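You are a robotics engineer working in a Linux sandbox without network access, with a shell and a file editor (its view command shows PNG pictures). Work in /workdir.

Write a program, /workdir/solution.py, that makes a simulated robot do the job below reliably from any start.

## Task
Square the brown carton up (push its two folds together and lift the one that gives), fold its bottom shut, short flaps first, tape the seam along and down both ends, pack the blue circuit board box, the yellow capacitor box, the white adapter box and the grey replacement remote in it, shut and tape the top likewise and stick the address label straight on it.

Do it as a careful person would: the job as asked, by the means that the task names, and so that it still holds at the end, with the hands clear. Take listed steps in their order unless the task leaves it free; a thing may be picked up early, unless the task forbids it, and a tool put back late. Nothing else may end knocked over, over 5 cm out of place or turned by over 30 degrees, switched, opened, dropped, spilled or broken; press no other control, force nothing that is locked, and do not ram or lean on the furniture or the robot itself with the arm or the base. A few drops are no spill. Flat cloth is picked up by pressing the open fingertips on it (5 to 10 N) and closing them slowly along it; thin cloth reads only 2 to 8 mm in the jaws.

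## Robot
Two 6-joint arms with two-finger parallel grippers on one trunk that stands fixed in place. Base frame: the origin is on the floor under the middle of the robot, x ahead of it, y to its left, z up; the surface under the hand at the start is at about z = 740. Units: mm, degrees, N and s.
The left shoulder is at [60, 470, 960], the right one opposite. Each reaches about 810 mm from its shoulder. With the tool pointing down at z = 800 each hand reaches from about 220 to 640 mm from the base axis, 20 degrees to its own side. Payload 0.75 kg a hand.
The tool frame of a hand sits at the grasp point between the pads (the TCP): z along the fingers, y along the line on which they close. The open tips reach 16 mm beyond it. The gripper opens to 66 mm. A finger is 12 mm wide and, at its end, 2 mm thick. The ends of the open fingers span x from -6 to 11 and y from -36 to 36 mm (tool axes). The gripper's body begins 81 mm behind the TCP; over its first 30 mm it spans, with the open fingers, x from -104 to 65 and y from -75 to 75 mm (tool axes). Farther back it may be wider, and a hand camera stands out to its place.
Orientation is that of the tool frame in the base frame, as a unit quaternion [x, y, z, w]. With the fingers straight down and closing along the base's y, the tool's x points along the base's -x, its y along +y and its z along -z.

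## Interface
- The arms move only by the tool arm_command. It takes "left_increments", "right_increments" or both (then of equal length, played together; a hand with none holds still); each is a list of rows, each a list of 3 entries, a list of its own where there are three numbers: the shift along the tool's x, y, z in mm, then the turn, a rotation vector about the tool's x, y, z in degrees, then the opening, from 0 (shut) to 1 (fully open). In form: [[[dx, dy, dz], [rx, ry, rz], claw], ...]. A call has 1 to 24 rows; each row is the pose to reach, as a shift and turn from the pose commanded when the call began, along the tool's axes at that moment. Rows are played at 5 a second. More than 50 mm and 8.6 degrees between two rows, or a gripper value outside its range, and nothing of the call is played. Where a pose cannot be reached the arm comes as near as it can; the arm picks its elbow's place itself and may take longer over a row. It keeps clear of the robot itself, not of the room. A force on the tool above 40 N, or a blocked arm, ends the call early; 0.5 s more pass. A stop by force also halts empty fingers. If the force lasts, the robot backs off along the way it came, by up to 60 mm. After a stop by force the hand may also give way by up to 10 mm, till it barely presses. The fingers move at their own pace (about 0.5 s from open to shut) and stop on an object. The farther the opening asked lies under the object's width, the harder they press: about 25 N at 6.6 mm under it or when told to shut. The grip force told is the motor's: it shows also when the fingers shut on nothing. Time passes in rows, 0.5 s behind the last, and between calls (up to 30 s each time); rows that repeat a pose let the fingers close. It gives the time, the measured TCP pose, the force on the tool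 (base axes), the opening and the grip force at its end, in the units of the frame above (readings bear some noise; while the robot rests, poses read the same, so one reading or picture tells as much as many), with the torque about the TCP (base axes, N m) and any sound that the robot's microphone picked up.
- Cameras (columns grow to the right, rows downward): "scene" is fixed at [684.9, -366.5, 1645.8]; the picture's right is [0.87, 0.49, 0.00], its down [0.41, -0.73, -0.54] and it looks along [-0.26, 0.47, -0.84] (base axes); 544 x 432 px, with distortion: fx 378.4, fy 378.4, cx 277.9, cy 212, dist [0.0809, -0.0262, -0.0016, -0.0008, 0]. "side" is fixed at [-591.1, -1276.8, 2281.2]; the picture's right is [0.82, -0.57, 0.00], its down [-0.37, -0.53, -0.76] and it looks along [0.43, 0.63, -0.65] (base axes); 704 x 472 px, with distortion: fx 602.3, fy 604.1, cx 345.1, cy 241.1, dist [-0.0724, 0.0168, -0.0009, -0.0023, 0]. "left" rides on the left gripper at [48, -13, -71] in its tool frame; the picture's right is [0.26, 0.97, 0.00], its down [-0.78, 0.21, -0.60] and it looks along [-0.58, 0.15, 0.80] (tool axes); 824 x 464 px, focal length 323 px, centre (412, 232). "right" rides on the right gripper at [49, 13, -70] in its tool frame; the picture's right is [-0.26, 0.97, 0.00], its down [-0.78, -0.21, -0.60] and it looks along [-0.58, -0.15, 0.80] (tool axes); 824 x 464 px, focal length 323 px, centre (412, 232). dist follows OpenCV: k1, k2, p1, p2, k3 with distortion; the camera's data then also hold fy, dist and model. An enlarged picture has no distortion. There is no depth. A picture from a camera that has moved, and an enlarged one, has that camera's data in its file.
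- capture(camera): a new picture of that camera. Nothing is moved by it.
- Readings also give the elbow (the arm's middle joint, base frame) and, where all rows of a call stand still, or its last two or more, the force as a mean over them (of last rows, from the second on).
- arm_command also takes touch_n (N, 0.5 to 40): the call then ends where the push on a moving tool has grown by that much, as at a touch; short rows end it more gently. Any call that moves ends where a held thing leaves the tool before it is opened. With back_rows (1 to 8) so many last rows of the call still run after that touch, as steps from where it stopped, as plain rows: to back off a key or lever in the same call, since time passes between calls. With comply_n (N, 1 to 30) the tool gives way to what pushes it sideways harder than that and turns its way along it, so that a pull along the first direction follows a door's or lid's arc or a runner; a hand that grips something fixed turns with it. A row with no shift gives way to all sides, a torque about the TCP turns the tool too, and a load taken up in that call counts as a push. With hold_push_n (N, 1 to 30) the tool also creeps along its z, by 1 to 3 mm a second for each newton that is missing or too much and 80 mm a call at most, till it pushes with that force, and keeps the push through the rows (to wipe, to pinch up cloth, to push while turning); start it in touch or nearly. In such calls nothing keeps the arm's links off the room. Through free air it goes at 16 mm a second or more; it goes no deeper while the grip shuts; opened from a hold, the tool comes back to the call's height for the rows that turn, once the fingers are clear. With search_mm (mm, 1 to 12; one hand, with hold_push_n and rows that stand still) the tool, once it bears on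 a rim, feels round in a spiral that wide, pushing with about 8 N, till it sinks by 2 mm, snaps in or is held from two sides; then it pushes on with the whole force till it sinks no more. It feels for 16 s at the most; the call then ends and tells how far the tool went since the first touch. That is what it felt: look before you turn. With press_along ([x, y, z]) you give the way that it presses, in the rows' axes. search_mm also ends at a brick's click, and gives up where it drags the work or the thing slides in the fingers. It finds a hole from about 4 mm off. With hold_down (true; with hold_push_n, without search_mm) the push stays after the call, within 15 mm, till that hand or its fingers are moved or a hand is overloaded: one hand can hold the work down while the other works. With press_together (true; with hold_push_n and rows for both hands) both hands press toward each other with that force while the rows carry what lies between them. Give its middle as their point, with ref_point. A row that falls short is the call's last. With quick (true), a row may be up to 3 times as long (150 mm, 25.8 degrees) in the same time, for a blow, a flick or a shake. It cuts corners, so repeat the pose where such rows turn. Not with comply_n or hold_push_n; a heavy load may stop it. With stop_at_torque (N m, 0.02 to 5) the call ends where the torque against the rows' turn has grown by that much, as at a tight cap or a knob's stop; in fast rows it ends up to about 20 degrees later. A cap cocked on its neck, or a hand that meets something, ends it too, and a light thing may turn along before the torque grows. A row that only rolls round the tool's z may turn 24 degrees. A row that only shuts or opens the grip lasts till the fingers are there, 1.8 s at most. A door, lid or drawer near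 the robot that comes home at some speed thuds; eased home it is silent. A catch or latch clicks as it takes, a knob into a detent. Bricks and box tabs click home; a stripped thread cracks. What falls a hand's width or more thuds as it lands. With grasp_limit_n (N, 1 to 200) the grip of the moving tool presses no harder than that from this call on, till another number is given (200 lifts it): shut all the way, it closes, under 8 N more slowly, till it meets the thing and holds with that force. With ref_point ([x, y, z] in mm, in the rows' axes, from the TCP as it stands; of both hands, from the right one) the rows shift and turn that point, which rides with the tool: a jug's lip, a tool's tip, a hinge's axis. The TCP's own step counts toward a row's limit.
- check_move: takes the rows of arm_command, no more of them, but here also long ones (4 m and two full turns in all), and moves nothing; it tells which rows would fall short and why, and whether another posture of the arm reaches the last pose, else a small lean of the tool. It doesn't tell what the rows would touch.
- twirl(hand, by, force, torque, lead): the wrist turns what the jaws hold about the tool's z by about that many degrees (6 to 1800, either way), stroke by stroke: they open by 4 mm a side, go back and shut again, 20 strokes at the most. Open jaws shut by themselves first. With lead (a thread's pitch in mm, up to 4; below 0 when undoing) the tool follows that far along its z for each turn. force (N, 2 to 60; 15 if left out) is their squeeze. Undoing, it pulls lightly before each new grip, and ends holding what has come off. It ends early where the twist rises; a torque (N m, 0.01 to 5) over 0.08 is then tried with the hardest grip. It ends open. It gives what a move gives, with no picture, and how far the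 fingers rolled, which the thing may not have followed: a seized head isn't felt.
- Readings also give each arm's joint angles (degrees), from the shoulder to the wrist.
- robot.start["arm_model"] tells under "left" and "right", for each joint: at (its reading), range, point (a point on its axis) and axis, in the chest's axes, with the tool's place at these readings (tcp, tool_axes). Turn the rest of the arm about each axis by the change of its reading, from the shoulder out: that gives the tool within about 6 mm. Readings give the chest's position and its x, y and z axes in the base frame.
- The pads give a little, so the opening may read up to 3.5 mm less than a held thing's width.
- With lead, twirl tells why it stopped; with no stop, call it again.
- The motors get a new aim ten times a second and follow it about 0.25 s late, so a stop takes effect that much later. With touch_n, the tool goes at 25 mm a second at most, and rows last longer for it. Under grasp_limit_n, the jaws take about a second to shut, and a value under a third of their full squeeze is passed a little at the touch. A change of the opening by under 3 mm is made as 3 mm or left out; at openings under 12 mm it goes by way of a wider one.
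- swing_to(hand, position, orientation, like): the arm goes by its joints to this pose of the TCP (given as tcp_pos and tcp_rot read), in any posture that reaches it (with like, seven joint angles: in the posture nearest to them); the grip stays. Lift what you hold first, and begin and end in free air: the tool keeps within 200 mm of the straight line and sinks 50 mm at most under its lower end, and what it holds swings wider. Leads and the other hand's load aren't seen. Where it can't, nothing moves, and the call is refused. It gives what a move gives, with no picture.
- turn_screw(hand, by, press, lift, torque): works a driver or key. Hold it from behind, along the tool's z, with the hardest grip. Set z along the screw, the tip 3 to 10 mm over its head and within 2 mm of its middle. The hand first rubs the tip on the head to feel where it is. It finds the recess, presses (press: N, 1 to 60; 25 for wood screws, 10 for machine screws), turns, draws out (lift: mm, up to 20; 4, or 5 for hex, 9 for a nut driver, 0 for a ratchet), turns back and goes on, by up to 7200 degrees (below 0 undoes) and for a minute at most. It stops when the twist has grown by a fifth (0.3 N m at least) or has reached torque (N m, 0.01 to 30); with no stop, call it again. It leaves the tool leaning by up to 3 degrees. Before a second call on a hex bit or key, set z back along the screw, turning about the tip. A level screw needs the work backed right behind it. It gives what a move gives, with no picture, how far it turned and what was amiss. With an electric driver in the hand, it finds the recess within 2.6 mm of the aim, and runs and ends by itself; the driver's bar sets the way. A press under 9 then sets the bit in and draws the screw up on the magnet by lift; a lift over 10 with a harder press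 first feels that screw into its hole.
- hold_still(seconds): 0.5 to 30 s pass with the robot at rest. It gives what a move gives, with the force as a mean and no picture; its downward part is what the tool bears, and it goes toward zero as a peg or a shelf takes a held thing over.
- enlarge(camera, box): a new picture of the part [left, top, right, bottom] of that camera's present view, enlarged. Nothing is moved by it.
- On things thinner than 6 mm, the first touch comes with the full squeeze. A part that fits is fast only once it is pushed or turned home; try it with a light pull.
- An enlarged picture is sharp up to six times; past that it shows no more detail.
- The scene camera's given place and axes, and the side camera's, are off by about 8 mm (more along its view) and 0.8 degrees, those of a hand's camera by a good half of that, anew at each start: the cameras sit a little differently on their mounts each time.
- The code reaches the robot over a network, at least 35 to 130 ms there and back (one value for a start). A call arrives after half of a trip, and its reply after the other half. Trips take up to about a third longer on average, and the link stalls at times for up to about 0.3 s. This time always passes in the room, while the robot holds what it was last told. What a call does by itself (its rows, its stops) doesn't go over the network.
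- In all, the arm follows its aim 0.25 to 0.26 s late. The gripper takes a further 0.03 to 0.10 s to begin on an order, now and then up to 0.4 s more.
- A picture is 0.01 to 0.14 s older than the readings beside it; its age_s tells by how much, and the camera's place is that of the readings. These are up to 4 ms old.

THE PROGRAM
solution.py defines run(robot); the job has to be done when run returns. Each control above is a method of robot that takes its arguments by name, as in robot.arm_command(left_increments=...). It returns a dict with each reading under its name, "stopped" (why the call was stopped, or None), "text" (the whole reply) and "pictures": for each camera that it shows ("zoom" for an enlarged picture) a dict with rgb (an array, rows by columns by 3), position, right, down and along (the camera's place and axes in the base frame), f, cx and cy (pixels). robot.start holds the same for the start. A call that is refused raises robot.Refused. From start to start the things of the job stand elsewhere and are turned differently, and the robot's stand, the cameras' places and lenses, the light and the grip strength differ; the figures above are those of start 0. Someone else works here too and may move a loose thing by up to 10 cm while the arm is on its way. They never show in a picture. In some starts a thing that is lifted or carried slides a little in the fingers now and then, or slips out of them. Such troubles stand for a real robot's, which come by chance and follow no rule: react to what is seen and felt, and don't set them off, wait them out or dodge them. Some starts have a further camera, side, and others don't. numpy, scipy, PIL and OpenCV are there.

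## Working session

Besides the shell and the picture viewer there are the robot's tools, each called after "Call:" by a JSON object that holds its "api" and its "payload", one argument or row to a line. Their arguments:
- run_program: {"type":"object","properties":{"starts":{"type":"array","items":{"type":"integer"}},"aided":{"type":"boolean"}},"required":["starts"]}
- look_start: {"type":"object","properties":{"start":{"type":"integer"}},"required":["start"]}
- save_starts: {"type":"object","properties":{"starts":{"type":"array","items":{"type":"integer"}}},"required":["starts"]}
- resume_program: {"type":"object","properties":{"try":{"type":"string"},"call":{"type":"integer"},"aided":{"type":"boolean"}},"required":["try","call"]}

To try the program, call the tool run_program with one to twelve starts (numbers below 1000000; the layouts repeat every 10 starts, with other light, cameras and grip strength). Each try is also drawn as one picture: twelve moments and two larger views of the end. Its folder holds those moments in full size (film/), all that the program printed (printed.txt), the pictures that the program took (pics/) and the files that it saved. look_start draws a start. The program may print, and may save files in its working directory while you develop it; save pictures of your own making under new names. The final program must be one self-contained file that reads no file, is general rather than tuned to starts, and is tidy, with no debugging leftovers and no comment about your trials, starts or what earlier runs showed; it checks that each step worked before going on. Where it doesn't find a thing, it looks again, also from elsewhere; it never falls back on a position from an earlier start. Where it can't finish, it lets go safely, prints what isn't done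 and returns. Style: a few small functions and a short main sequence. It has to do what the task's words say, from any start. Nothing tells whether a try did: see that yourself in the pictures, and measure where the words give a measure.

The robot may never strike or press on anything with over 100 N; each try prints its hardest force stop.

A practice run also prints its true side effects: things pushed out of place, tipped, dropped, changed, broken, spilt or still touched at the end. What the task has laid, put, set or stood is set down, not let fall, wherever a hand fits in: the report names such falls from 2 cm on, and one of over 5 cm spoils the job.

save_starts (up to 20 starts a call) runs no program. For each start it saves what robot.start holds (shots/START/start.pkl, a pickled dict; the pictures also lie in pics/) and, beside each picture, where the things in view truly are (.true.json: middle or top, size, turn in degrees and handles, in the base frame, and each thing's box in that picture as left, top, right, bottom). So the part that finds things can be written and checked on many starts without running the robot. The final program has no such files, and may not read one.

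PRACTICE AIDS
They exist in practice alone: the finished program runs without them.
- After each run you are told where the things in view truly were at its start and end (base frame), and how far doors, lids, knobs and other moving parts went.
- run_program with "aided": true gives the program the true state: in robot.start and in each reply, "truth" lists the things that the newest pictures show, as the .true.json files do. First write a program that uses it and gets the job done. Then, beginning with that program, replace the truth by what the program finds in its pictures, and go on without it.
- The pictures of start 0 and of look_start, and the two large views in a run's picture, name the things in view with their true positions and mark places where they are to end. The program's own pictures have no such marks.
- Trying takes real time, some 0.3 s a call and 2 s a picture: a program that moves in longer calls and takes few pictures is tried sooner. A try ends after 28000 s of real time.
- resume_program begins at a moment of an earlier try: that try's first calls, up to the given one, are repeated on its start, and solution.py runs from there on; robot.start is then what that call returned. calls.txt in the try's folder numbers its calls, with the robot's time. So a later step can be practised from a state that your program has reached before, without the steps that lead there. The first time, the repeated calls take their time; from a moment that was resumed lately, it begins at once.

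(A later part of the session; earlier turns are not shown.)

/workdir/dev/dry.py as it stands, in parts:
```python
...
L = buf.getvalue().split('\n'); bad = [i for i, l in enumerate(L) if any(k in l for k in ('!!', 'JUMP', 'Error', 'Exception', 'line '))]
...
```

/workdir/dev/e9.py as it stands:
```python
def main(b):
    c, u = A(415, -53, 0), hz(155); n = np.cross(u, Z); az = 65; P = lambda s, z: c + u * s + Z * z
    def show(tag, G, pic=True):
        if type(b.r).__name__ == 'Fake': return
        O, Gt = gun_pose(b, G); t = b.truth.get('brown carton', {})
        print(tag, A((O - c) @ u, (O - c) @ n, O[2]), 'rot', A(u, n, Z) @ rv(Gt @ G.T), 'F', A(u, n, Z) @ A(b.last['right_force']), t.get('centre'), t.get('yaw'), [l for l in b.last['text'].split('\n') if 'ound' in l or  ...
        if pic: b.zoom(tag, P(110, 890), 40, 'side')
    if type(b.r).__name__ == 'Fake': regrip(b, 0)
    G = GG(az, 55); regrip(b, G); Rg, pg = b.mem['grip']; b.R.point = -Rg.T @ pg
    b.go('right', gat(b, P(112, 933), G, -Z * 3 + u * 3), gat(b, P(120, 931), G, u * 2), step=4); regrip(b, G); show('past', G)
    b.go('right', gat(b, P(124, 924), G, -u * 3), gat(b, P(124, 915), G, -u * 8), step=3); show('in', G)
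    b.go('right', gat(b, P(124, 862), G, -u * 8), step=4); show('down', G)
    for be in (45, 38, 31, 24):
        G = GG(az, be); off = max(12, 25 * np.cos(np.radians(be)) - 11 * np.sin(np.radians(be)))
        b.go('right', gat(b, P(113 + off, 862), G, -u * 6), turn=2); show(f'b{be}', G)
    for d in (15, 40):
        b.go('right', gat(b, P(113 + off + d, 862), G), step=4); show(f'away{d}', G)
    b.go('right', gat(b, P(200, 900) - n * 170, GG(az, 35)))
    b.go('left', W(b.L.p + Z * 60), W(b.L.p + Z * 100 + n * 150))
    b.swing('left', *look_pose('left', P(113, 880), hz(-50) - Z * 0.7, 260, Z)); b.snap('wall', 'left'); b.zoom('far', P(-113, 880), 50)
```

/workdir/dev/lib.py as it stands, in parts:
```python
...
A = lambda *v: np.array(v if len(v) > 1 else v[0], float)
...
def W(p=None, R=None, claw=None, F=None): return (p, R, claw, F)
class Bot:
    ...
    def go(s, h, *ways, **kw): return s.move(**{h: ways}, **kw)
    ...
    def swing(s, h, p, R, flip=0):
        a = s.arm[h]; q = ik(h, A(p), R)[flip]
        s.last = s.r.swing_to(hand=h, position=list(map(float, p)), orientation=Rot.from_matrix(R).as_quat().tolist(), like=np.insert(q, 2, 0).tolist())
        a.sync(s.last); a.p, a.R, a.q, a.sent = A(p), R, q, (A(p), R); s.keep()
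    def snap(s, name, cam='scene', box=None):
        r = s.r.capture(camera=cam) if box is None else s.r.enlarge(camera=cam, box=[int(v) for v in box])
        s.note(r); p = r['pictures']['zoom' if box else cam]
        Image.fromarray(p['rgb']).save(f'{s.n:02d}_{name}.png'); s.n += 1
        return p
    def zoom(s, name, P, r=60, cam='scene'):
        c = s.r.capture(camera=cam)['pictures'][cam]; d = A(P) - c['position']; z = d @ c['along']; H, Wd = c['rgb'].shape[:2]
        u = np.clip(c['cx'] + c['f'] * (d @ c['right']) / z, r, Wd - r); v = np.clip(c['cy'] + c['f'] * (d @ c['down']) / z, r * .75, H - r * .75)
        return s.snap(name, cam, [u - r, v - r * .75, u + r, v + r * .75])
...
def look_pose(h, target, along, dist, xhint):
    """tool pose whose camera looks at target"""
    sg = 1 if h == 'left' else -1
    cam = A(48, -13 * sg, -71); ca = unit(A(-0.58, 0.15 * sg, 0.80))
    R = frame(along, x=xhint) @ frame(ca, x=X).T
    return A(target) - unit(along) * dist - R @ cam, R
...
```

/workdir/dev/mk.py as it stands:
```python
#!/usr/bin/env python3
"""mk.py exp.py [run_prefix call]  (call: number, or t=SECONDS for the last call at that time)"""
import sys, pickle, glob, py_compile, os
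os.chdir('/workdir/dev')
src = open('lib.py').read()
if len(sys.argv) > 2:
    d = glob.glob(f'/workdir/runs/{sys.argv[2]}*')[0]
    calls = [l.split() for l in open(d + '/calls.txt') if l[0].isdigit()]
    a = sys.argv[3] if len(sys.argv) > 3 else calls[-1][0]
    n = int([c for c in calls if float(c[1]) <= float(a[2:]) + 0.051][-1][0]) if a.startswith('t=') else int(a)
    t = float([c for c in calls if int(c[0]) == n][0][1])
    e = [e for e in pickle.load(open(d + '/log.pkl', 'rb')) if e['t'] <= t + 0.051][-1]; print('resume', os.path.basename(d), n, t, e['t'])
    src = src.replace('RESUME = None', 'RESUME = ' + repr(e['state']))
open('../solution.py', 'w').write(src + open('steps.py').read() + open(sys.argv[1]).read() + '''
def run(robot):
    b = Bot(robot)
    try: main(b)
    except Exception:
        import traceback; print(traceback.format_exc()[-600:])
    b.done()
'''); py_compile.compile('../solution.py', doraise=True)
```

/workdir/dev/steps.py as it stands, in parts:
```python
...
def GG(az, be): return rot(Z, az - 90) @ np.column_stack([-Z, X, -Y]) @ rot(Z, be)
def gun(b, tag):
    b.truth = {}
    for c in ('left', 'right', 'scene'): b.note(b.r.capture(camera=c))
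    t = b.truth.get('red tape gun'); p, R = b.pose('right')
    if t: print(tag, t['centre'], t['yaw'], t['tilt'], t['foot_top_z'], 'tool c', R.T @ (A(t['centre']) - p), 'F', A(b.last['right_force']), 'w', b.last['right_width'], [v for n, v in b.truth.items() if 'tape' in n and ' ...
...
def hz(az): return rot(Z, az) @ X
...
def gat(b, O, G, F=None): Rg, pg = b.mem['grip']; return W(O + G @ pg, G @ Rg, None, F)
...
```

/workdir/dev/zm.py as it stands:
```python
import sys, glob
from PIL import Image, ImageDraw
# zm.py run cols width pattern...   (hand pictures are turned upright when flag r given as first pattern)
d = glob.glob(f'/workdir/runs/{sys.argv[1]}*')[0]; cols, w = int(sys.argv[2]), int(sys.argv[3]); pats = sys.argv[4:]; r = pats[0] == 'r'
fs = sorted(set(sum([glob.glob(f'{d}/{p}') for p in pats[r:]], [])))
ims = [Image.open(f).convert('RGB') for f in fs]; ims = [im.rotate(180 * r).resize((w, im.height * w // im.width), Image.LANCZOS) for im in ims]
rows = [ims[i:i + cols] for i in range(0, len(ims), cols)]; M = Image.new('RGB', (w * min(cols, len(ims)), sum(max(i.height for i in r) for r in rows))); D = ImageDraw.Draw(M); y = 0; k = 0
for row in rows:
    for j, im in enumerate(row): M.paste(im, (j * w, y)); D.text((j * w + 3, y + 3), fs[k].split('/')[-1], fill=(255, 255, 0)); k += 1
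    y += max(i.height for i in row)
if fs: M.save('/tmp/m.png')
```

```bash
cd /workdir/dev; python3 - <<'E'
s=open('e9.py').read()
a=s.index("    b.go('right', gat(b, P(112, 933)"); z=s.index("    for be in")
s=s[:a]+"""    G = GG(az, 62); b.go('right', gat(b, P(118, 934), G, -Z * 3 + u * 3), gat(b, P(132, 930), G, u * 3), gat(b, P(132, 914), G), step=4); show('past', G, 0)
    b.go('right', gat(b, P(124, 914), G, -u * 10), step=3); show('in', G)
    b.go('right', gat(b, P(124, 862), G, -u * 10), step=4); show('down', G)
"""+s[z:].replace("G, -u * 6)","G, -u * 8)")
open('e9.py','w').write(s)
E
./mk.py e9.py 037 255; ./dry.py
```

```text
resume 037_start3 255 420.5 420.0

dry done 12 calls 21.2 s
```

Call:
{"api": "resume_program", "payload": {
  "try": "037_start3",
  "call": 255,
  "aided": true
}}

```text
start 3: the program ran to its end; ended at 453 s after 61 calls; force stops 0; side effects: so gun is still touched; picture: runs/040_start3/film.png
truly, at the start (base frame, mm): brown carton middle [421.0, 206.0, 742.0], turned -83.0 degrees; blue circuit board box middle [353.0, 543.0, 753.0], turned 30.0 degrees; brown carton inside top [376.0, 201.0, 818.0], turned -83.0 degrees; yellow capacitor box middle [340.0, 414.0, 755.0], turned -103.0 degrees; white adapter box middle [496.0, 416.0, 757.0], turned -49.0 degrees; grey replacement remote middle [451.0, -303.0, 749.0], turned -15.0 degrees; address label middle [614.0, 496.0, 815.0], turned -73.0 degrees; brown carton back bottom flap middle [350.0, 47.0, 751.0], turned to 0.0 degrees (shut 90.0, open 0.0); brown carton back wall middle [438.0, 58.0, 751.0], turned to 178.0 degrees (shut 90.0, open 0.0); brown carton right wall middle [442.0, 23.0, 744.0], turned to 2.0 degrees (shut 90.0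, open 0.0); brown carton front bottom flap middle [332.0, 196.0, 742.0], turned to 0.0 degrees (shut 90.0, open 0.0); brown carton left bottom flap middle [332.0, 231.0, 748.0], turned to 0.0 degrees (shut 90.0, open 0.0); red tape gun middle [466.0, -152.0, 769.0], turned 0.0 degrees; brown carton back top flap middle [526.0, 68.0, 751.0], turned to 0.0 degrees (shut 90.0, open 0.0); brown carton left wall middle [417.0, 241.0, 748.0], turned to 2.0 degrees (shut 90.0, open 0.0); brown carton front top flap middle [509.0, 217.0, 742.0], turned to 0.0 degrees (shut 90.0, open 0.0)
truly, at the end (base frame, mm): brown carton middle [382.0, -120.0, 866.0], turned -24.0 degrees; blue circuit board box middle [353.0, 543.0, 753.0], turned 30.0 degrees; brown carton inside top [414.0, -51.0, 911.0], turned -24.0 degrees; yellow capacitor box middle [340.0, 414.0, 755.0], turned -103.0 degrees; white adapter box middle [496.0, 416.0, 757.0], turned -49.0 degrees; grey replacement remote middle [451.0, -303.0, 749.0], turned -15.0 degrees; address label middle [614.0, 496.0, 815.0], turned -73.0 degrees; red tape gun middle [115.0, -109.0, 1044.0], turned -28.0 degrees; brown carton left wall middle [314.0, -5.0, 866.0], turned to 88.2 degrees (shut 90.0, open 0.0); brown carton left bottom flap middle [349.0, -22.0, 913.0], turned to 90.0 degrees (shut 90.0, open 0.0); brown carton left top flap middle [314.0, -5.0, 782.0], turned to -0.0 degrees (shut 90.0, open 0.0); brown carton back bottom flap middle [434.0, -17.0, 917.0], turned to 90.3 degrees (shut 90.0, open 0.0); brown carton front bottom flap middle [398.0, -86.0, 917.0], turned to 89.7 degrees (shut 90.0, open 0.0); brown carton back wall middle [450.0, 18.0, 866.0], turned to 91.8 degrees (shut 90.0, open 0.0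); brown carton back top flap middle [450.0, 17.0, 778.0], turned to 1.2 degrees (shut 90.0, open 0.0); brown carton right bottom flap middle [484.0, -81.0, 913.0], turned to 90.0 degrees (shut 90.0, open 0.0)
truly, parts that move: brown carton back bottom flap turns from 90 (shut) to 0 (open) degrees: 0 at the start, 0 to 90.3 on the way, 90.3 at the end; brown carton back wall turns from 90 (shut) to 0 (open) degrees: 178 at the start, 91.8 to 178 on the way, 91.8 at the end; brown carton right wall turns from 90 (shut) to 0 (open) degrees: 2 at the start, 2 to 88.2 on the way, 88.2 at the end; brown carton front bottom flap turns from 90 (shut) to 0 (open) degrees: 0 at the start, 0 to 89.8 on the way, 89.7 at the end; brown carton left bottom flap turns from 90 (shut) to 0 (open) degrees: 0 at the start, 0 to 90.1 on the way, 90 at the end; brown carton back top flap turns from 90 (shut) to 0 (open) degrees: 0 at the start, 0 to 1.2 on the way, 1.2 at the end; brown carton left wall turns from 90 (shut) to 0 (open) degrees: 2 at the start, 2 to 88.2 on the way, 88.2 at the end; brown carton front top flap turns from 90 (shut) to 0 (open) degrees: 0 at the start, 0 to 0.9 on the way, 0.9 at the end
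grip [ 0.1 -5.4  0.8] [-210.    41.5   -7.2]
past [148.6  -3.  907.3] rot [-0.   5.8 -0.1] F [ 2.6  2.3 -1.2] [382.0, -122.0, 866.0] -25.0 []
in [125.2  -5.6 901.8] rot [ 1.9  6.2 -0.8] F [13.4 13.4 -2.5] [382.0, -122.0, 866.0] -25.0 ['heard: rip']
down [125.  -10.7 852.8] rot [ 1.9  6.8 -1.7] F [ 5.   1.5 -0.1] [382.0, -122.0, 866.0] -25.0 ['heard: rip']
b45 [126.4  -7.2 857.7] rot [ 1.   5.5 -1.6] F [ 8.3 12.3 -2.3] [382.0, -122.0, 866.0] -25.0 []
b38 [130.2  -3.8 862.4] rot [-0.1  5.8 -1.2] F [ 7.9 12.5 -1.2] [382.0, -122.0, 866.0] -25.0 []
b31 [133.5  -0.9 868.5] rot [0.1 5.6 0.3] F [ 7.7 10.5  0.5] [382.0, -122.0, 866.0] -25.0 []
b24 [135.8   2.1 874.8] rot [-0.9  5.3  0.4] F [6.5 9.1 1.2] [382.0, -122.0, 866.0] -25.0 []
away15 [173.8  -0.3 871.1] rot [-0.9  8.  -0.6] F [ -3.6 -12.8  -9.7] [382.0, -122.0, 866.0] -25.0 []
away40 [201.8  -0.4 869.1] rot [-1.1  8.3 -1.6] F [ -4.4 -11.2  -8.9] [382.0, -122.0, 866.0] -25.0 []
```

```bash
cd /workdir/dev; python3 zm.py 040 5 330 '0*.png'
```

```text
(no output)
```

View /tmp/m.png

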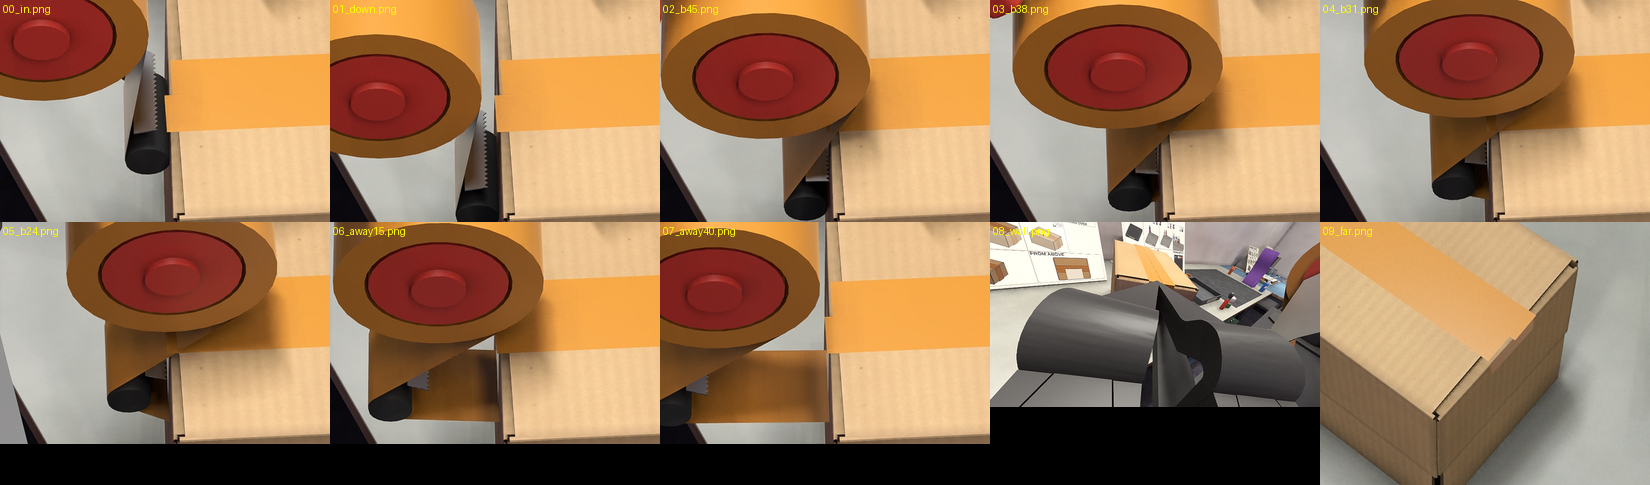

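```bash
cd /workdir/dev; python3 - <<'E'
s=open('e9.py').read()
a=s.index("    b.go('right', gat(b, P(124, 862), G, -u * 10)"); z=s.index("    b.go('right', gat(b, P(200, 900)")
s=s[:a]+"""    b.go('right', gat(b, P(124, 888), G, -u * 10), step=4); show('down', G)
    G = GG(az, 25); b.go('right', gat(b, P(140, 885), GG(az, 50)), gat(b, P(150, 872), G), step=4, turn=3); show('tilt', G)
    b.go('right', gat(b, P(135, 870), G, -u * 5), step=3); show('touch', G)
    b.go('right', gat(b, P(135, 850), G, -u * 5), step=3); show('slide', G)
    b.go('right', gat(b, P(135, 840), G, -u * 5), step=3); show('slide2', G)
    b.go('right', gat(b, P(160, 850), G), step=4); show('away', G)
"""+s[z:].replace("260, Z)","230, -Z)").replace("; b.zoom('far', P(-113, 880), 50)","")
s=s.replace("show('in', G)","show('in', G, 0)")
open('e9.py','w').write(s)
E
./mk.py e9.py 037 255; ./dry.py
```

```text
resume 037_start3 255 420.5 420.0

dry done 12 calls 23.8 s
```

Call:
{"api": "resume_program", "payload": {
  "try": "037_start3",
  "call": 255,
  "aided": true
}}

```text
start 3: the program ran to its end; ended at 452 s after 52 calls; force stops 0; side effects: so gun is still touched; picture: runs/041_start3/film.png
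truly, at the start (base frame, mm): brown carton middle [421.0, 206.0, 742.0], turned -83.0 degrees; blue circuit board box middle [353.0, 543.0, 753.0], turned 30.0 degrees; brown carton inside top [376.0, 201.0, 818.0], turned -83.0 degrees; yellow capacitor box middle [340.0, 414.0, 755.0], turned -103.0 degrees; white adapter box middle [496.0, 416.0, 757.0], turned -49.0 degrees; grey replacement remote middle [451.0, -303.0, 749.0], turned -15.0 degrees; address label middle [614.0, 496.0, 815.0], turned -73.0 degrees; brown carton back bottom flap middle [350.0, 47.0, 751.0], turned to 0.0 degrees (shut 90.0, open 0.0); brown carton back wall middle [438.0, 58.0, 751.0], turned to 178.0 degrees (shut 90.0, open 0.0); brown carton right wall middle [442.0, 23.0, 744.0], turned to 2.0 degrees (shut 90.0, open 0.0); brown carton front bottom flap middle [332.0, 196.0, 742.0], turned to 0.0 degrees (shut 90.0, open 0.0); brown carton left bottom flap middle [332.0, 231.0, 748.0], turned to 0.0 degrees (shut 90.0, open 0.0); red tape gun middle [466.0, -152.0, 769.0], turned 0.0 degrees; brown carton back top flap middle [526.0, 68.0, 751.0], turned to 0.0 degrees (shut 90.0, open 0.0); brown carton left wall middle [417.0, 241.0, 748.0], turned to 2.0 degrees (shut 90.0, open 0.0); brown carton front top flap middle [509.0, 217.0, 742.0], turned to 0.0 degrees (shut 90.0, open 0.0)
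truly, at the end (base frame, mm): brown carton middle [382.0, -121.0, 866.0], turned -24.0 degrees; blue circuit board box middle [353.0, 543.0, 753.0], turned 30.0 degrees; brown carton inside top [414.0, -51.0, 911.0], turned -24.0 degrees; yellow capacitor box middle [340.0, 414.0, 755.0], turned -103.0 degrees; white adapter box middle [496.0, 416.0, 757.0], turned -49.0 degrees; grey replacement remote middle [451.0, -303.0, 749.0], turned -15.0 degrees; address label middle [614.0, 496.0, 815.0], turned -73.0 degrees; red tape gun middle [115.0, -108.0, 1045.0], turned -29.0 degrees; brown carton left wall middle [314.0, -5.0, 866.0], turned to 88.2 degrees (shut 90.0, open 0.0); brown carton left bottom flap middle [349.0, -22.0, 913.0], turned to 90.0 degrees (shut 90.0, open 0.0); brown carton left top flap middle [314.0, -5.0, 782.0], turned to -0.0 degrees (shut 90.0, open 0.0); brown carton back bottom flap middle [434.0, -17.0, 917.0], turned to 90.3 degrees (shut 90.0, open 0.0); brown carton front bottom flap middle [398.0, -86.0, 917.0], turned to 89.7 degrees (shut 90.0, open 0.0); brown carton back wall middle [450.0, 17.0, 866.0], turned to 91.8 degrees (shut 90.0, open 0.0); brown carton back top flap middle [450.0, 17.0, 778.0], turned to 1.2 degrees (shut 90.0, open 0.0); brown carton right bottom flap middle [484.0, -81.0, 913.0], turned to 90.0 degrees (shut 90.0, open 0.0)
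truly, parts that move: brown carton back bottom flap turns from 90 (shut) to 0 (open) degrees: 0 at the start, 0 to 90.3 on the way, 90.3 at the end; brown carton back wall turns from 90 (shut) to 0 (open) degrees: 178 at the start, 91.8 to 178 on the way, 91.8 at the end; brown carton right wall turns from 90 (shut) to 0 (open) degrees: 2 at the start, 2 to 88.2 on the way, 88.2 at the end; brown carton front bottom flap turns from 90 (shut) to 0 (open) degrees: 0 at the start, 0 to 89.8 on the way, 89.7 at the end; brown carton left bottom flap turns from 90 (shut) to 0 (open) degrees: 0 at the start, 0 to 90.1 on the way, 90 at the end; brown carton back top flap turns from 90 (shut) to 0 (open) degrees: 0 at the start, 0 to 1.2 on the way, 1.2 at the end; brown carton left wall turns from 90 (shut) to 0 (open) degrees: 2 at the start, 2 to 88.2 on the way, 88.2 at the end; brown carton front top flap turns from 90 (shut) to 0 (open) degrees: 0 at the start, 0 to 0.9 on the way, 0.9 at the end
grip [ 0.1 -5.4  0.8] [-210.    41.5   -7.2]
past [148.8  -1.6 904.8] rot [-0.   6.1 -0. ] F [-1.3 -2.3 -3.4] [382.0, -122.0, 866.0] -25.0 []
in [125.6  -3.6 901.8] rot [ 0.9  6.2 -1.3] F [13.5 13.5 -2.6] [382.0, -122.0, 866.0] -25.0 ['heard: rip']
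down [125.  -5. 880.] rot [ 0.9  6.7 -1.3] F [5.2 1.3 0. ] [382.0, -122.0, 866.0] -25.0 ['heard: rip']
tilt [179.4   0.8 876. ] rot [-1.1  8.1 -1.5] F [ 4.7 13.1  0.1] [382.0, -122.0, 866.0] -25.0 []
touch [142.6  -0.8 875.8] rot [-0.1  5.6 -0.5] F [ 4.3 11.9 -1.2] [382.0, -122.0, 866.0] -25.0 []
slide [148.6   5.1 860.9] rot [-2.   6.1 -1.6] F [ 5.4 10.1  2.2] [382.0, -122.0, 866.0] -25.0 []
slide2 [155.3   6.4 853.9] rot [-1.9  6.3 -1.1] F [7.9 8.8 8. ] [382.0, -122.0, 866.0] -25.0 []
away [187.   -1.4 857.9] rot [-1.   7.5 -2.7] F [ -4.6 -10.6  -8.1] [382.0, -122.0, 866.0] -25.0 []
```

```bash
cd /workdir/dev; python3 zm.py 041 4 400 '0*.png'
```

```text
(no output)
```

View /tmp/m.png

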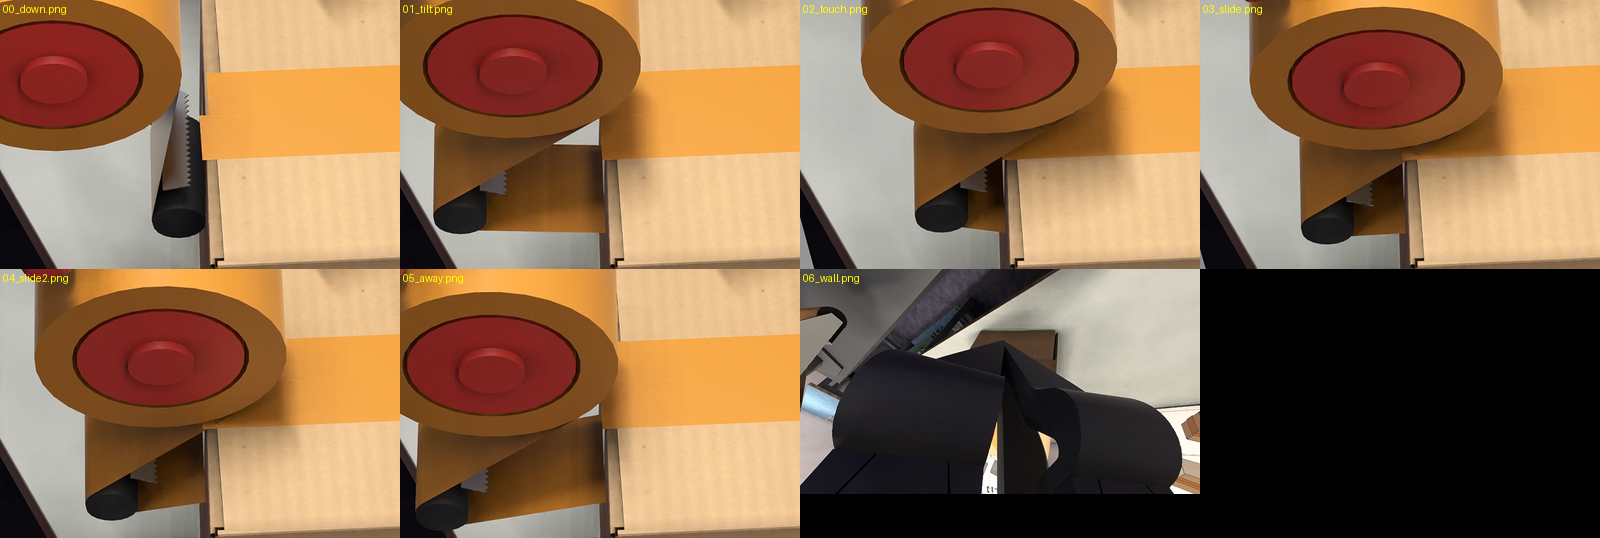

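```bash
cd /workdir/dev; python3 - <<'E'
s=open('e9.py').read()
a=s.index("    b.go('right', gat(b, P(124, 914), G, -u * 10)"); z=s.index("    b.go('right', gat(b, P(200, 900)")
s=s[:a]+"""    b.go('right', gat(b, P(135, 868), G), step=4); show('down', G)
    for be in (40, 33, 26, 19):
        G = GG(az, be); b.go('right', gat(b, P(135, 864), G, -u * 3), step=4, turn=3); show(f'b{be}', G)
    b.go('right', gat(b, P(145, 870), G), step=4); show('away', G)
"""
open('e9.py','w').write(s)
E
./mk.py e9.py 037 255; ./dry.py
```

```text
resume 037_start3 255 420.5 420.0

dry done 7 calls 18.8 s
```

Call:
{"api": "resume_program", "payload": {
  "try": "037_start3",
  "call": 255,
  "aided": true
}}

```text
start 3: the program ran to its end; ended at 442 s after 43 calls; force stops 0; side effects: so carton back bottom is still touched; so gun is still touched; picture: runs/042_start3/film.png
truly, at the start (base frame, mm): brown carton middle [421.0, 206.0, 742.0], turned -83.0 degrees; blue circuit board box middle [353.0, 543.0, 753.0], turned 30.0 degrees; brown carton inside top [376.0, 201.0, 818.0], turned -83.0 degrees; yellow capacitor box middle [340.0, 414.0, 755.0], turned -103.0 degrees; white adapter box middle [496.0, 416.0, 757.0], turned -49.0 degrees; grey replacement remote middle [451.0, -303.0, 749.0], turned -15.0 degrees; address label middle [614.0, 496.0, 815.0], turned -73.0 degrees; brown carton back bottom flap middle [350.0, 47.0, 751.0], turned to 0.0 degrees (shut 90.0, open 0.0); brown carton back wall middle [438.0, 58.0, 751.0], turned to 178.0 degrees (shut 90.0, open 0.0); brown carton right wall middle [442.0, 23.0, 744.0], turned to 2.0 degrees (shut 90.0, open 0.0); brown carton front bottom flap middle [332.0, 196.0, 742.0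], turned to 0.0 degrees (shut 90.0, open 0.0); brown carton left bottom flap middle [332.0, 231.0, 748.0], turned to 0.0 degrees (shut 90.0, open 0.0); red tape gun middle [466.0, -152.0, 769.0], turned 0.0 degrees; brown carton back top flap middle [526.0, 68.0, 751.0], turned to 0.0 degrees (shut 90.0, open 0.0); brown carton left wall middle [417.0, 241.0, 748.0], turned to 2.0 degrees (shut 90.0, open 0.0); brown carton front top flap middle [509.0, 217.0, 742.0], turned to 0.0 degrees (shut 90.0, open 0.0)
truly, at the end (base frame, mm): brown carton middle [382.0, -122.0, 866.0], turned -25.0 degrees; blue circuit board box middle [353.0, 543.0, 753.0], turned 30.0 degrees; brown carton inside top [414.0, -52.0, 911.0], turned -25.0 degrees; yellow capacitor box middle [340.0, 414.0, 755.0], turned -103.0 degrees; white adapter box middle [496.0, 416.0, 757.0], turned -49.0 degrees; grey replacement remote middle [451.0, -303.0, 749.0], turned -15.0 degrees; address label middle [614.0, 496.0, 815.0], turned -73.0 degrees; brown carton back bottom flap middle [434.0, -19.0, 917.0], turned to 90.3 degrees (shut 90.0, open 0.0); brown carton back wall middle [450.0, 16.0, 866.0], turned to 91.8 degrees (shut 90.0, open 0.0); brown carton right bottom flap middle [483.0, -83.0, 913.0], turned to 90.0 degrees (shut 90.0, open 0.0); red tape gun middle [280.0, 8.0, 1033.0], turned -20.0 degrees; brown carton front bottom flap middle [398.0, -88.0, 917.0], turned to 89.7 degrees (shut 90.0, open 0.0); brown carton left bottom flap middle [348.0, -24.0, 913.0], turned to 90.1 degrees (shut 90.0, open 0.0); brown carton right wall middle [518.0, -100.0, 866.0], turned to 88.2 degrees (shut 90.0, open 0.0); brown carton left wall middle [314.0, -7.0, 866.0], turned to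 88.2 degrees (shut 90.0, open 0.0); brown carton right top flap middle [518.0, -100.0, 781.0], turned to 0.0 degrees (shut 90.0, open 0.0)
truly, parts that move: brown carton back bottom flap turns from 90 (shut) to 0 (open) degrees: 0 at the start, 0 to 90.3 on the way, 90.3 at the end; brown carton back wall turns from 90 (shut) to 0 (open) degrees: 178 at the start, 91.8 to 178 on the way, 91.8 at the end; brown carton right wall turns from 90 (shut) to 0 (open) degrees: 2 at the start, 2 to 88.2 on the way, 88.2 at the end; brown carton front bottom flap turns from 90 (shut) to 0 (open) degrees: 0 at the start, 0 to 89.8 on the way, 89.7 at the end; brown carton left bottom flap turns from 90 (shut) to 0 (open) degrees: 0 at the start, 0 to 90.1 on the way, 90.1 at the end; brown carton back top flap turns from 90 (shut) to 0 (open) degrees: 0 at the start, 0 to 0 on the way, 0 at the end; brown carton left wall turns from 90 (shut) to 0 (open) degrees: 2 at the start, 2 to 88.2 on the way, 88.2 at the end; brown carton front top flap turns from 90 (shut) to 0 (open) degrees: 0 at the start, 0 to 0 on the way, 0 at the end
grip [ 0.1 -5.4  0.8] [-210.    41.5   -7.2]
past [148.5  -2.  907.7] rot [-0.   5.6 -0. ] F [ 0.3 -0.3 -2.5] [382.0, -122.0, 866.0] -25.0 []
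down [148.7  -5.3 861. ] rot [-0.   6.  -0.9] F [ 1.2  2.2 -0.6] [382.0, -122.0, 866.0] -25.0 []
b40 [141.   -3.2 864.9] rot [ 0.1  3.9 -1.5] F [ 5.3 11.4 -2.2] [382.0, -122.0, 866.0] -25.0 []
b33 [142.1  -3.1 866.8] rot [-0.1  4.  -1.2] F [ 4.6 10.2 -1.8] [382.0, -122.0, 866.0] -25.0 []
b26 [140.6   0.8 870.9] rot [-0.9  3.8 -0.8] F [ 4.1 13.4 -0.6] [382.0, -122.0, 866.0] -25.0 []
b19 [142.2   1.4 873.2] rot [-1.   3.8 -0.7] F [ 2.9  8.  -2.2] [382.0, -122.0, 866.0] -25.0 ['heard: snap']
away [162.3   2.8 883.6] rot [-2.   5.  -2.4] F [ -2.9 -11.8  -9.5] [382.0, -122.0, 866.0] -25.0 []
```

```bash
cd /workdir/dev; python3 zm.py 042 3 400 '0*.png'
```

```text
(no output)
```

View /tmp/m.png

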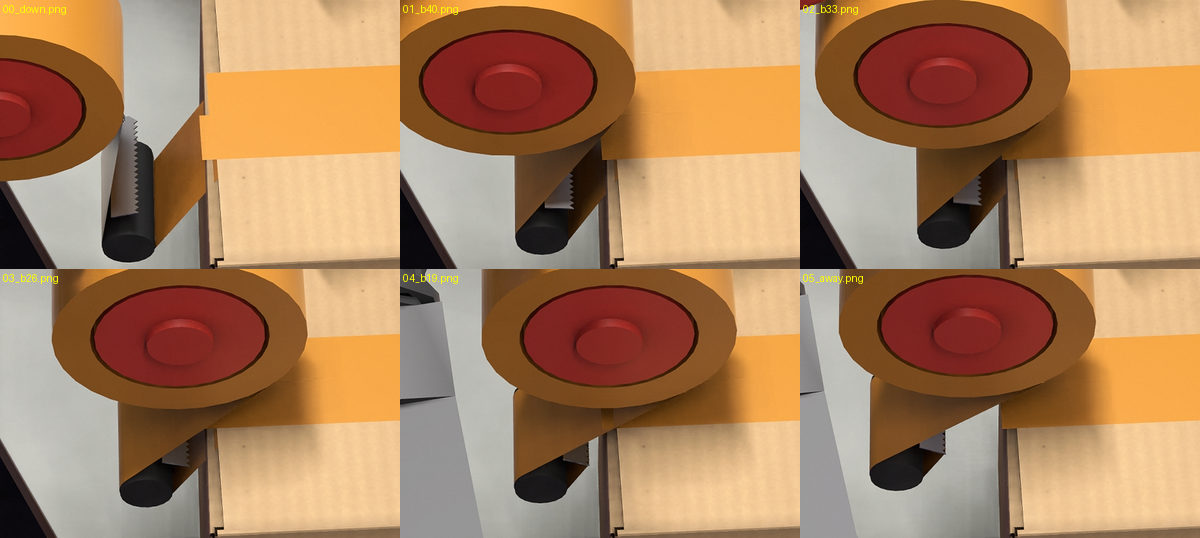

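```bash
cd /workdir; for d in runs/0*; do echo -n "$(basename $d): "; ls $d/*.png | xargs -n1 basename | grep -v film | tr '\n' ' ' | cut -c1-200; echo; done | head -40; cat dev/g1.py | head -30
```

```text
002_start9: board1.png board2.png carton.png feeder.png gun.png side.png 

003_start9: 00_l.png 01_r.png 02_l.png 03_r.png 04_lz.png 05_rz.png 06_l.png 07_r.png 08_lz.png 09_rz.png 10_sz.png 11_s.png 12_side.png 

004_start9: 00_near_scene.png 01_near_left.png 02_near_right.png 03_down_scene.png 04_down_left.png 05_down_right.png 

005_start9: 00_in_scene.png 01_a10_scene.png 02_a10_right.png 03_a25_scene.png 04_a25_right.png 05_a45_scene.png 06_a45_right.png 

006_start9: 00_k0_scene.png 01_k1_scene.png 02_k2_scene.png 03_k3_scene.png 04_k4_scene.png 05_k5_scene.png 06_k6_scene.png 

007_start8: 00_down_scene.png 01_down_left.png 02_down_right.png 03_k0_scene.png 04_k1_scene.png 05_k2_scene.png 06_k3_scene.png 07_k4_scene.png 08_k5_scene.png 09_k6_scene.png 10_end_left.png 11_end_right.png 

008_start3: 
008_start8: 
009_start3: 00_c_scene.png 01_c_left.png 02_T15_0_scene.png 03_T15_0_right.png 04_c_scene.png 05_c_left.png 06_T15_6_scene.png 07_T15_6_right.png 

010_start3: 00_a30_scene.png 01_a30_left.png 02_rel30_scene.png 03_a50_scene.png 04_a50_left.png 05_rel50_scene.png 06_a70_scene.png 07_a70_left.png 08_rel70_scene.png 

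011_start3: 00_a30_scene.png 01_a30_left.png 02_a45_scene.png 03_a45_left.png 04_a60_scene.png 05_a60_left.png 06_a75_scene.png 07_a75_left.png 08_a90_scene.png 09_a90_left.png 

012_start3: 00_s_scene.png 01_s_right.png 02_push_scene.png 03_push_scene.png 04_push_scene.png 05_rel_scene.png 06_rel_scene.png 07_rel_scene.png 08_rel_scene.png 09_rel_scene.png 10_wait_scene.png 11_wait_scene

013_start3: 00_top.png 01_top2.png 02_top2z.png 03_side.png 04_z1.png 05_z2.png 06_at.png 07_lift_scene.png 08_lift_right.png 09_lift2_right.png 

014_start3: 00_in_scene.png 01_in_right.png 02_a76_scene.png 03_a76_right.png 04_a82_scene.png 05_a82_scene.png 06_a100_scene.png 07_a118_scene.png 08_a136_scene.png 09_rel_scene.png 10_rel_right.png 

015_start1: 
015_start2: 
015_start5: 
016_start3: 00_s_scene.png 01_s_right.png 02_atscene.png 03_atright.png 04_gripscene.png 05_gripright.png 06_liftscene.png 07_liftright.png 08_waitscene.png 09_waitright.png 10_upscene.png 11_upright.png 

017_start3: 00_up.png 

018_start3: 00_down.png 01_x460.png 02_x410.png 03_x360.png 04_raise.png 05_cut30.png 

019_start3: 00_n0.png 01_n1.png 02_n2.png 03_down.png 04_d.png 05_mid.png 06_u.png 07_down.png 08_d.png 09_mid.png 10_u.png 

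020_start3: 00_n.png 01_d.png 02_u.png 03_d.png 04_u.png 05_d.png 06_u.png 

021_start3: 00_n.png 01_d.png 02_u.png 03_d.png 04_u.png 05_d.png 06_u.png 
def gun(b, tag):
    b.truth = {}
    for c in ('scene', 'right'): b.snap(tag + c, c)
    t = b.truth['red tape gun']; p, R = b.pose('right')
    print(tag, t, 'in tool: c', R.T @ (A(t['centre']) - p), 'h', R.T @ (A(t['handles'][0]) - p))
def main(b):
    b.st('s', ('scene', 'right')); t = b.truth['red tape gun']
    G = rot(Z, t['yaw']); O = A(t['centre']) - G @ A(-141.5, 50.5, 0)
    T = 30; Rg = rot(Y, -T) @ DOWN; pg = A(-185, 31, -4)
    def at(O, G): return O + G @ pg, G @ Rg
    p, R = at(O, G)
    b.swing('right', p - R[:, 2] * 100, R); b.go('right', W(p - R[:, 2] * 50, claw=0.8)); b.br('pre', 'right')
    b.go('right', W(p), step=15); b.br('in', 'right'); b.settle('right'); b.br('settled', 'right'); gun(b, 'at')
    b.go('right', W(claw=0)); b.br('grip', 'right'); gun(b, 'grip')
    b.go('right', W(p + Z * 80, F=Z * 4), step=8); b.br('lift', 'right'); gun(b, 'lift')
    b.r.hold_still(seconds=5); gun(b, 'wait')
    G1 = np.column_stack([-Z, X, -Y]); p1, R1 = at(A(420, -100, 800), G1)
    b.go('right', W(p1, R1, F=Z * 4), step=10, turn=4); b.br('up', 'right'); print(b.q('right')); gun(b, 'up')
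```

```bash
cd /workdir; python3 - <<'E'
from PIL import Image
fs=['runs/002_start9/gun.png','runs/002_start9/board1.png','runs/013_start3/02_top2z.png']
ims=[Image.open(f).convert('RGB') for f in fs]; ims=[i.resize((i.width*520//i.height,520)) for i in ims]
M=Image.new('RGB',(sum(i.width for i in ims),520)); x=0
for i in ims: M.paste(i,(x,0)); x+=i.width
M.save('/tmp/m.png'); print(M.size)
E
```

```text
(2223, 520)
```

View /tmp/m.png

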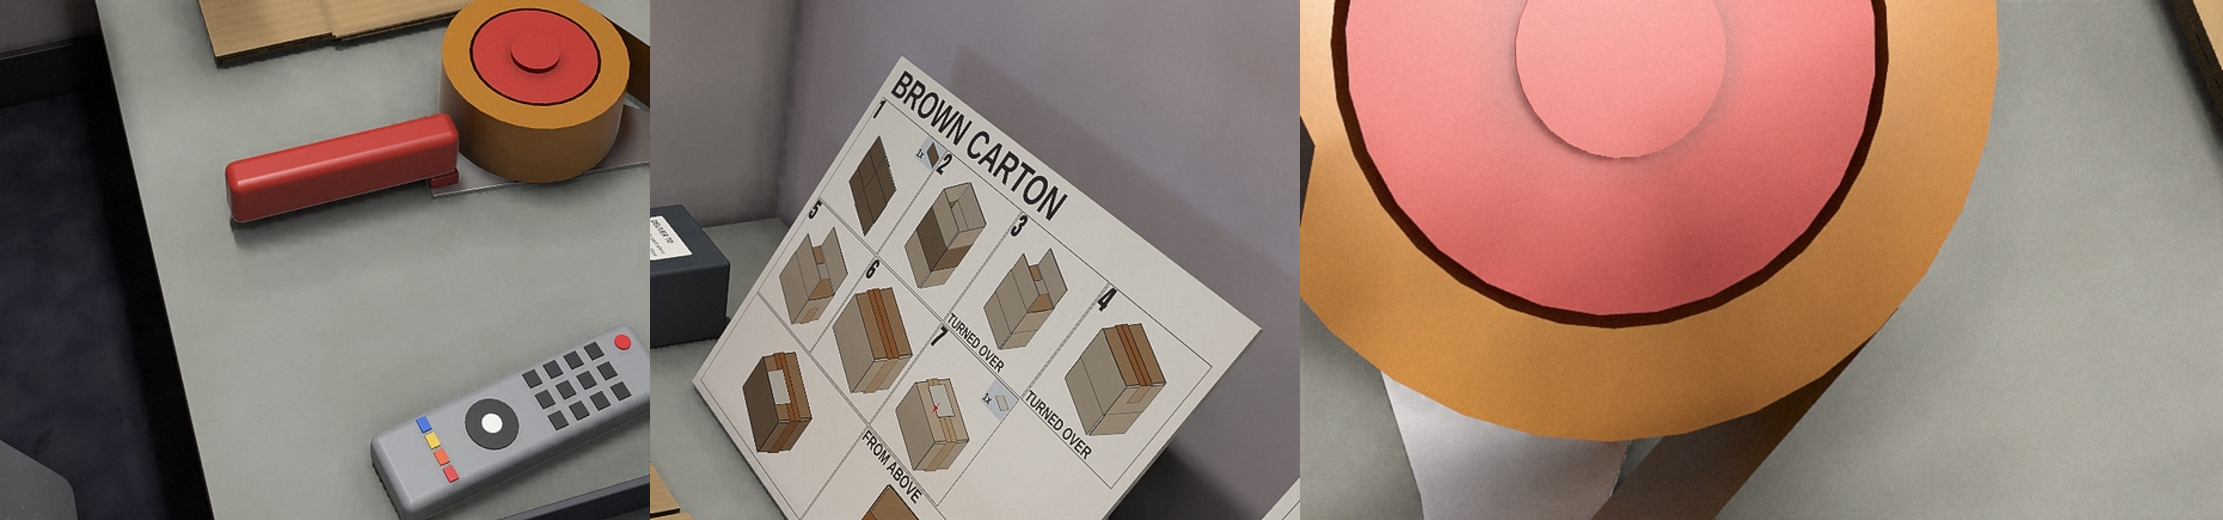

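```bash
cd /workdir/dev; sed -i 's/ca = unit(A(-0.58, 0.15 \* sg, 0.80))/ca = unit(A(-0.3, 0.08 * sg, 0.95))/' lib.py
cat > e10.py <<'E'
def main(b):
    c, u = A(415, -53, 0), hz(155); n = np.cross(u, Z); az = 65; P = lambda s, z: c + u * s + Z * z
    b.go('right', gat(b, P(200, 900) - n * 170, GG(az, 35)))
    b.go('left', W(b.L.p + Z * 60), W(b.L.p + Z * 100 + n * 150, claw=1))
    b.swing('left', *look_pose('left', P(113, 880), hz(-55) - Z * 0.6, 250, Z)); b.snap('wall', 'left'); b.zoom('wallz', P(113, 880), 120, 'left'); b.zoom('far', P(-113, 890), 25)
    b.zoom('gun', b.R.p + A(20, 0, -120), 70)
E
./mk.py e10.py 042; ./dry.py
```

```text
resume 042_start3 298 442.5 442.1

dry done 3 calls 2.8 s
```

Call:
{"api": "resume_program", "payload": {
  "try": "042_start3",
  "call": 298,
  "aided": true
}}

```text
start 3: the program ran to its end; ended at 453 s after 10 calls; force stops 0; side effects: so gun is still touched; picture: runs/043_start3/film.png
truly, at the start (base frame, mm): brown carton middle [421.0, 206.0, 742.0], turned -83.0 degrees; blue circuit board box middle [353.0, 543.0, 753.0], turned 30.0 degrees; brown carton inside top [376.0, 201.0, 818.0], turned -83.0 degrees; yellow capacitor box middle [340.0, 414.0, 755.0], turned -103.0 degrees; white adapter box middle [496.0, 416.0, 757.0], turned -49.0 degrees; grey replacement remote middle [451.0, -303.0, 749.0], turned -15.0 degrees; address label middle [614.0, 496.0, 815.0], turned -73.0 degrees; brown carton back bottom flap middle [350.0, 47.0, 751.0], turned to 0.0 degrees (shut 90.0, open 0.0); brown carton back wall middle [438.0, 58.0, 751.0], turned to 178.0 degrees (shut 90.0, open 0.0); brown carton right wall middle [442.0, 23.0, 744.0], turned to 2.0 degrees (shut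 90.0, open 0.0); brown carton front bottom flap middle [332.0, 196.0, 742.0], turned to 0.0 degrees (shut 90.0, open 0.0); brown carton left bottom flap middle [332.0, 231.0, 748.0], turned to 0.0 degrees (shut 90.0, open 0.0); red tape gun middle [466.0, -152.0, 769.0], turned 0.0 degrees; brown carton back top flap middle [526.0, 68.0, 751.0], turned to 0.0 degrees (shut 90.0, open 0.0); brown carton left wall middle [417.0, 241.0, 748.0], turned to 2.0 degrees (shut 90.0, open 0.0); brown carton front top flap middle [509.0, 217.0, 742.0], turned to 0.0 degrees (shut 90.0, open 0.0)
truly, at the end (base frame, mm): brown carton middle [382.0, -121.0, 866.0], turned -24.0 degrees; blue circuit board box middle [353.0, 543.0, 753.0], turned 30.0 degrees; brown carton inside top [414.0, -51.0, 911.0], turned -24.0 degrees; yellow capacitor box middle [340.0, 414.0, 755.0], turned -103.0 degrees; white adapter box middle [496.0, 416.0, 757.0], turned -49.0 degrees; grey replacement remote middle [451.0, -303.0, 749.0], turned -15.0 degrees; address label middle [614.0, 496.0, 815.0], turned -73.0 degrees; red tape gun middle [116.0, -111.0, 1049.0], turned -28.0 degrees; brown carton left wall middle [314.0, -5.0, 866.0], turned to 88.2 degrees (shut 90.0, open 0.0); brown carton left bottom flap middle [348.0, -22.0, 913.0], turned to 90.0 degrees (shut 90.0, open 0.0); brown carton left top flap middle [314.0, -5.0, 782.0], turned to -0.0 degrees (shut 90.0, open 0.0); brown carton back bottom flap middle [434.0, -17.0, 917.0], turned to 90.3 degrees (shut 90.0, open 0.0); brown carton back wall middle [450.0, 17.0, 866.0], turned to 91.8 degrees (shut 90.0, open 0.0); brown carton front bottom flap middle [398.0, -86.0, 917.0], turned to 89.6 degrees (shut 90.0, open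 0.0); brown carton back top flap middle [449.0, 17.0, 778.0], turned to 0.9 degrees (shut 90.0, open 0.0); brown carton front top flap middle [382.0, -120.0, 778.0], turned to 1.1 degrees (shut 90.0, open 0.0)
truly, parts that move: brown carton back bottom flap turns from 90 (shut) to 0 (open) degrees: 0 at the start, 0 to 90.3 on the way, 90.3 at the end; brown carton back wall turns from 90 (shut) to 0 (open) degrees: 178 at the start, 91.8 to 178 on the way, 91.8 at the end; brown carton right wall turns from 90 (shut) to 0 (open) degrees: 2 at the start, 2 to 88.2 on the way, 88.2 at the end; brown carton front bottom flap turns from 90 (shut) to 0 (open) degrees: 0 at the start, 0 to 89.8 on the way, 89.6 at the end; brown carton left bottom flap turns from 90 (shut) to 0 (open) degrees: 0 at the start, 0 to 90.1 on the way, 90 at the end; brown carton back top flap turns from 90 (shut) to 0 (open) degrees: 0 at the start, 0 to 0.9 on the way, 0.9 at the end; brown carton left wall turns from 90 (shut) to 0 (open) degrees: 2 at the start, 2 to 88.2 on the way, 88.2 at the end; brown carton front top flap turns from 90 (shut) to 0 (open) degrees: 0 at the start, 0 to 1.1 on the way, 1.1 at the end
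```

```bash
cd /workdir/dev; python3 zm.py 043 2 640 '0*.png'
```

```text
(no output)
```

View /tmp/m.png

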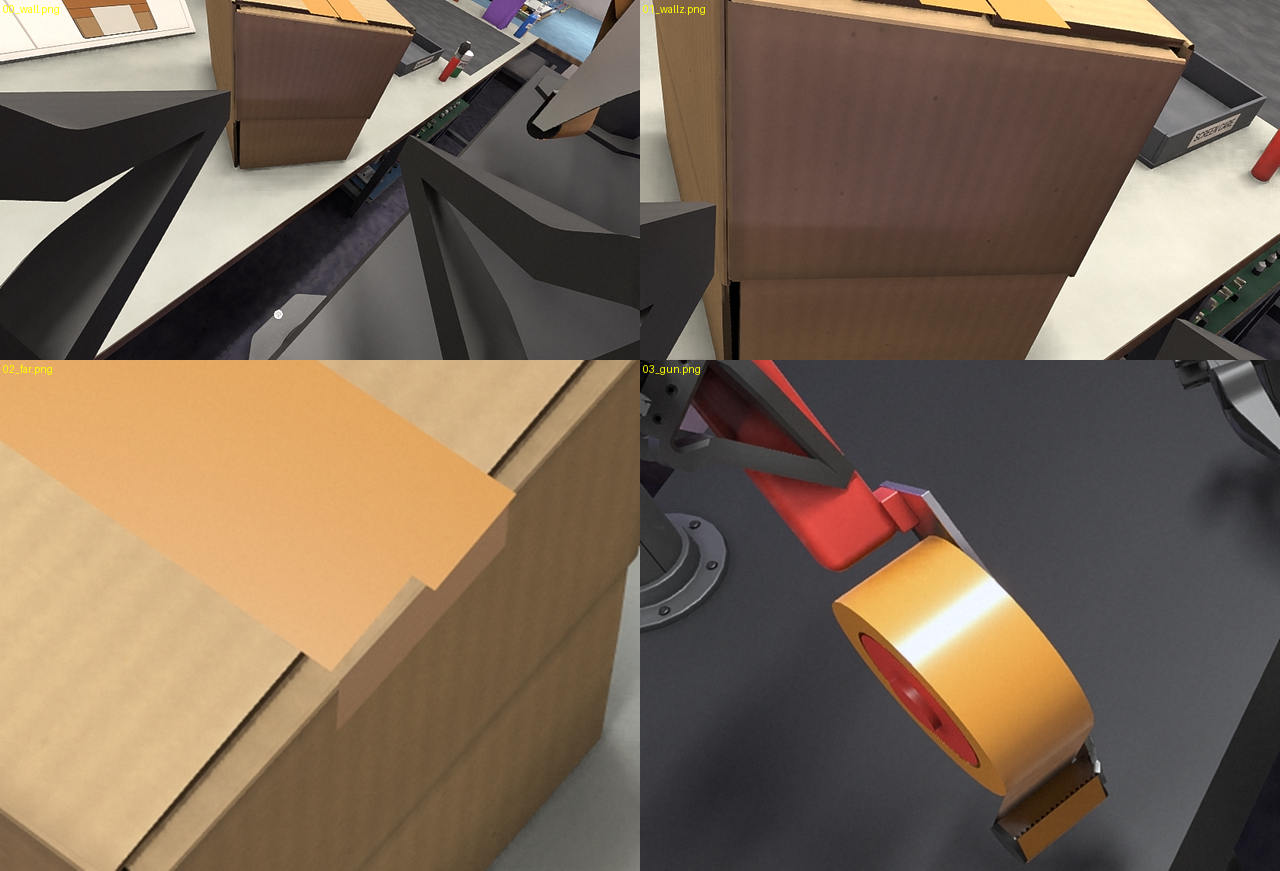

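```bash
cd /workdir/dev; python3 - <<'E'
s=open('e9.py').read()
a=s.index("    b.go('right', gat(b, P(135, 868), G), step=4)")
s=s[:a]+"""    b.go('right', gat(b, P(124, 914), G, -u * 10), step=3); b.go('right', gat(b, P(124, 862), G, -u * 10), step=4); show('down', G, 0)
    b.go('right', gat(b, P(124, 912), G, -u * 10), step=4); show('up', G, 0)
    b.go('right', gat(b, P(135, 912), G), gat(b, P(135, 868), G), step=4); show('down', G)
    for be in (40, 30, 24, 18, 12):
        G = GG(az, be); b.go('right', gat(b, P(135, 864), G, -u * 3), step=4, turn=3); show(f'b{be}', G, be == 18)
    b.go('right', gat(b, P(145, 870), G), step=4); show('away', G)
    b.go('right', gat(b, P(200, 900) - n * 170, GG(az, 35))); print([l for l in b.last['text'].split('\\n') if 'heard' in l])
    b.go('left', W(b.L.p + Z * 60), W(b.L.p + Z * 100 + n * 150, claw=1))
    b.swing('left', *look_pose('left', P(113, 900), hz(-55) - Z * 0.6, 250, Z)); b.zoom('wallz', P(113, 880), 120, 'left')
"""
open('e9.py','w').write(s)
E
./mk.py e9.py 037 255; ./dry.py
```

```text
resume 037_start3 255 420.5 420.0

dry done 14 calls 31.8 s
```

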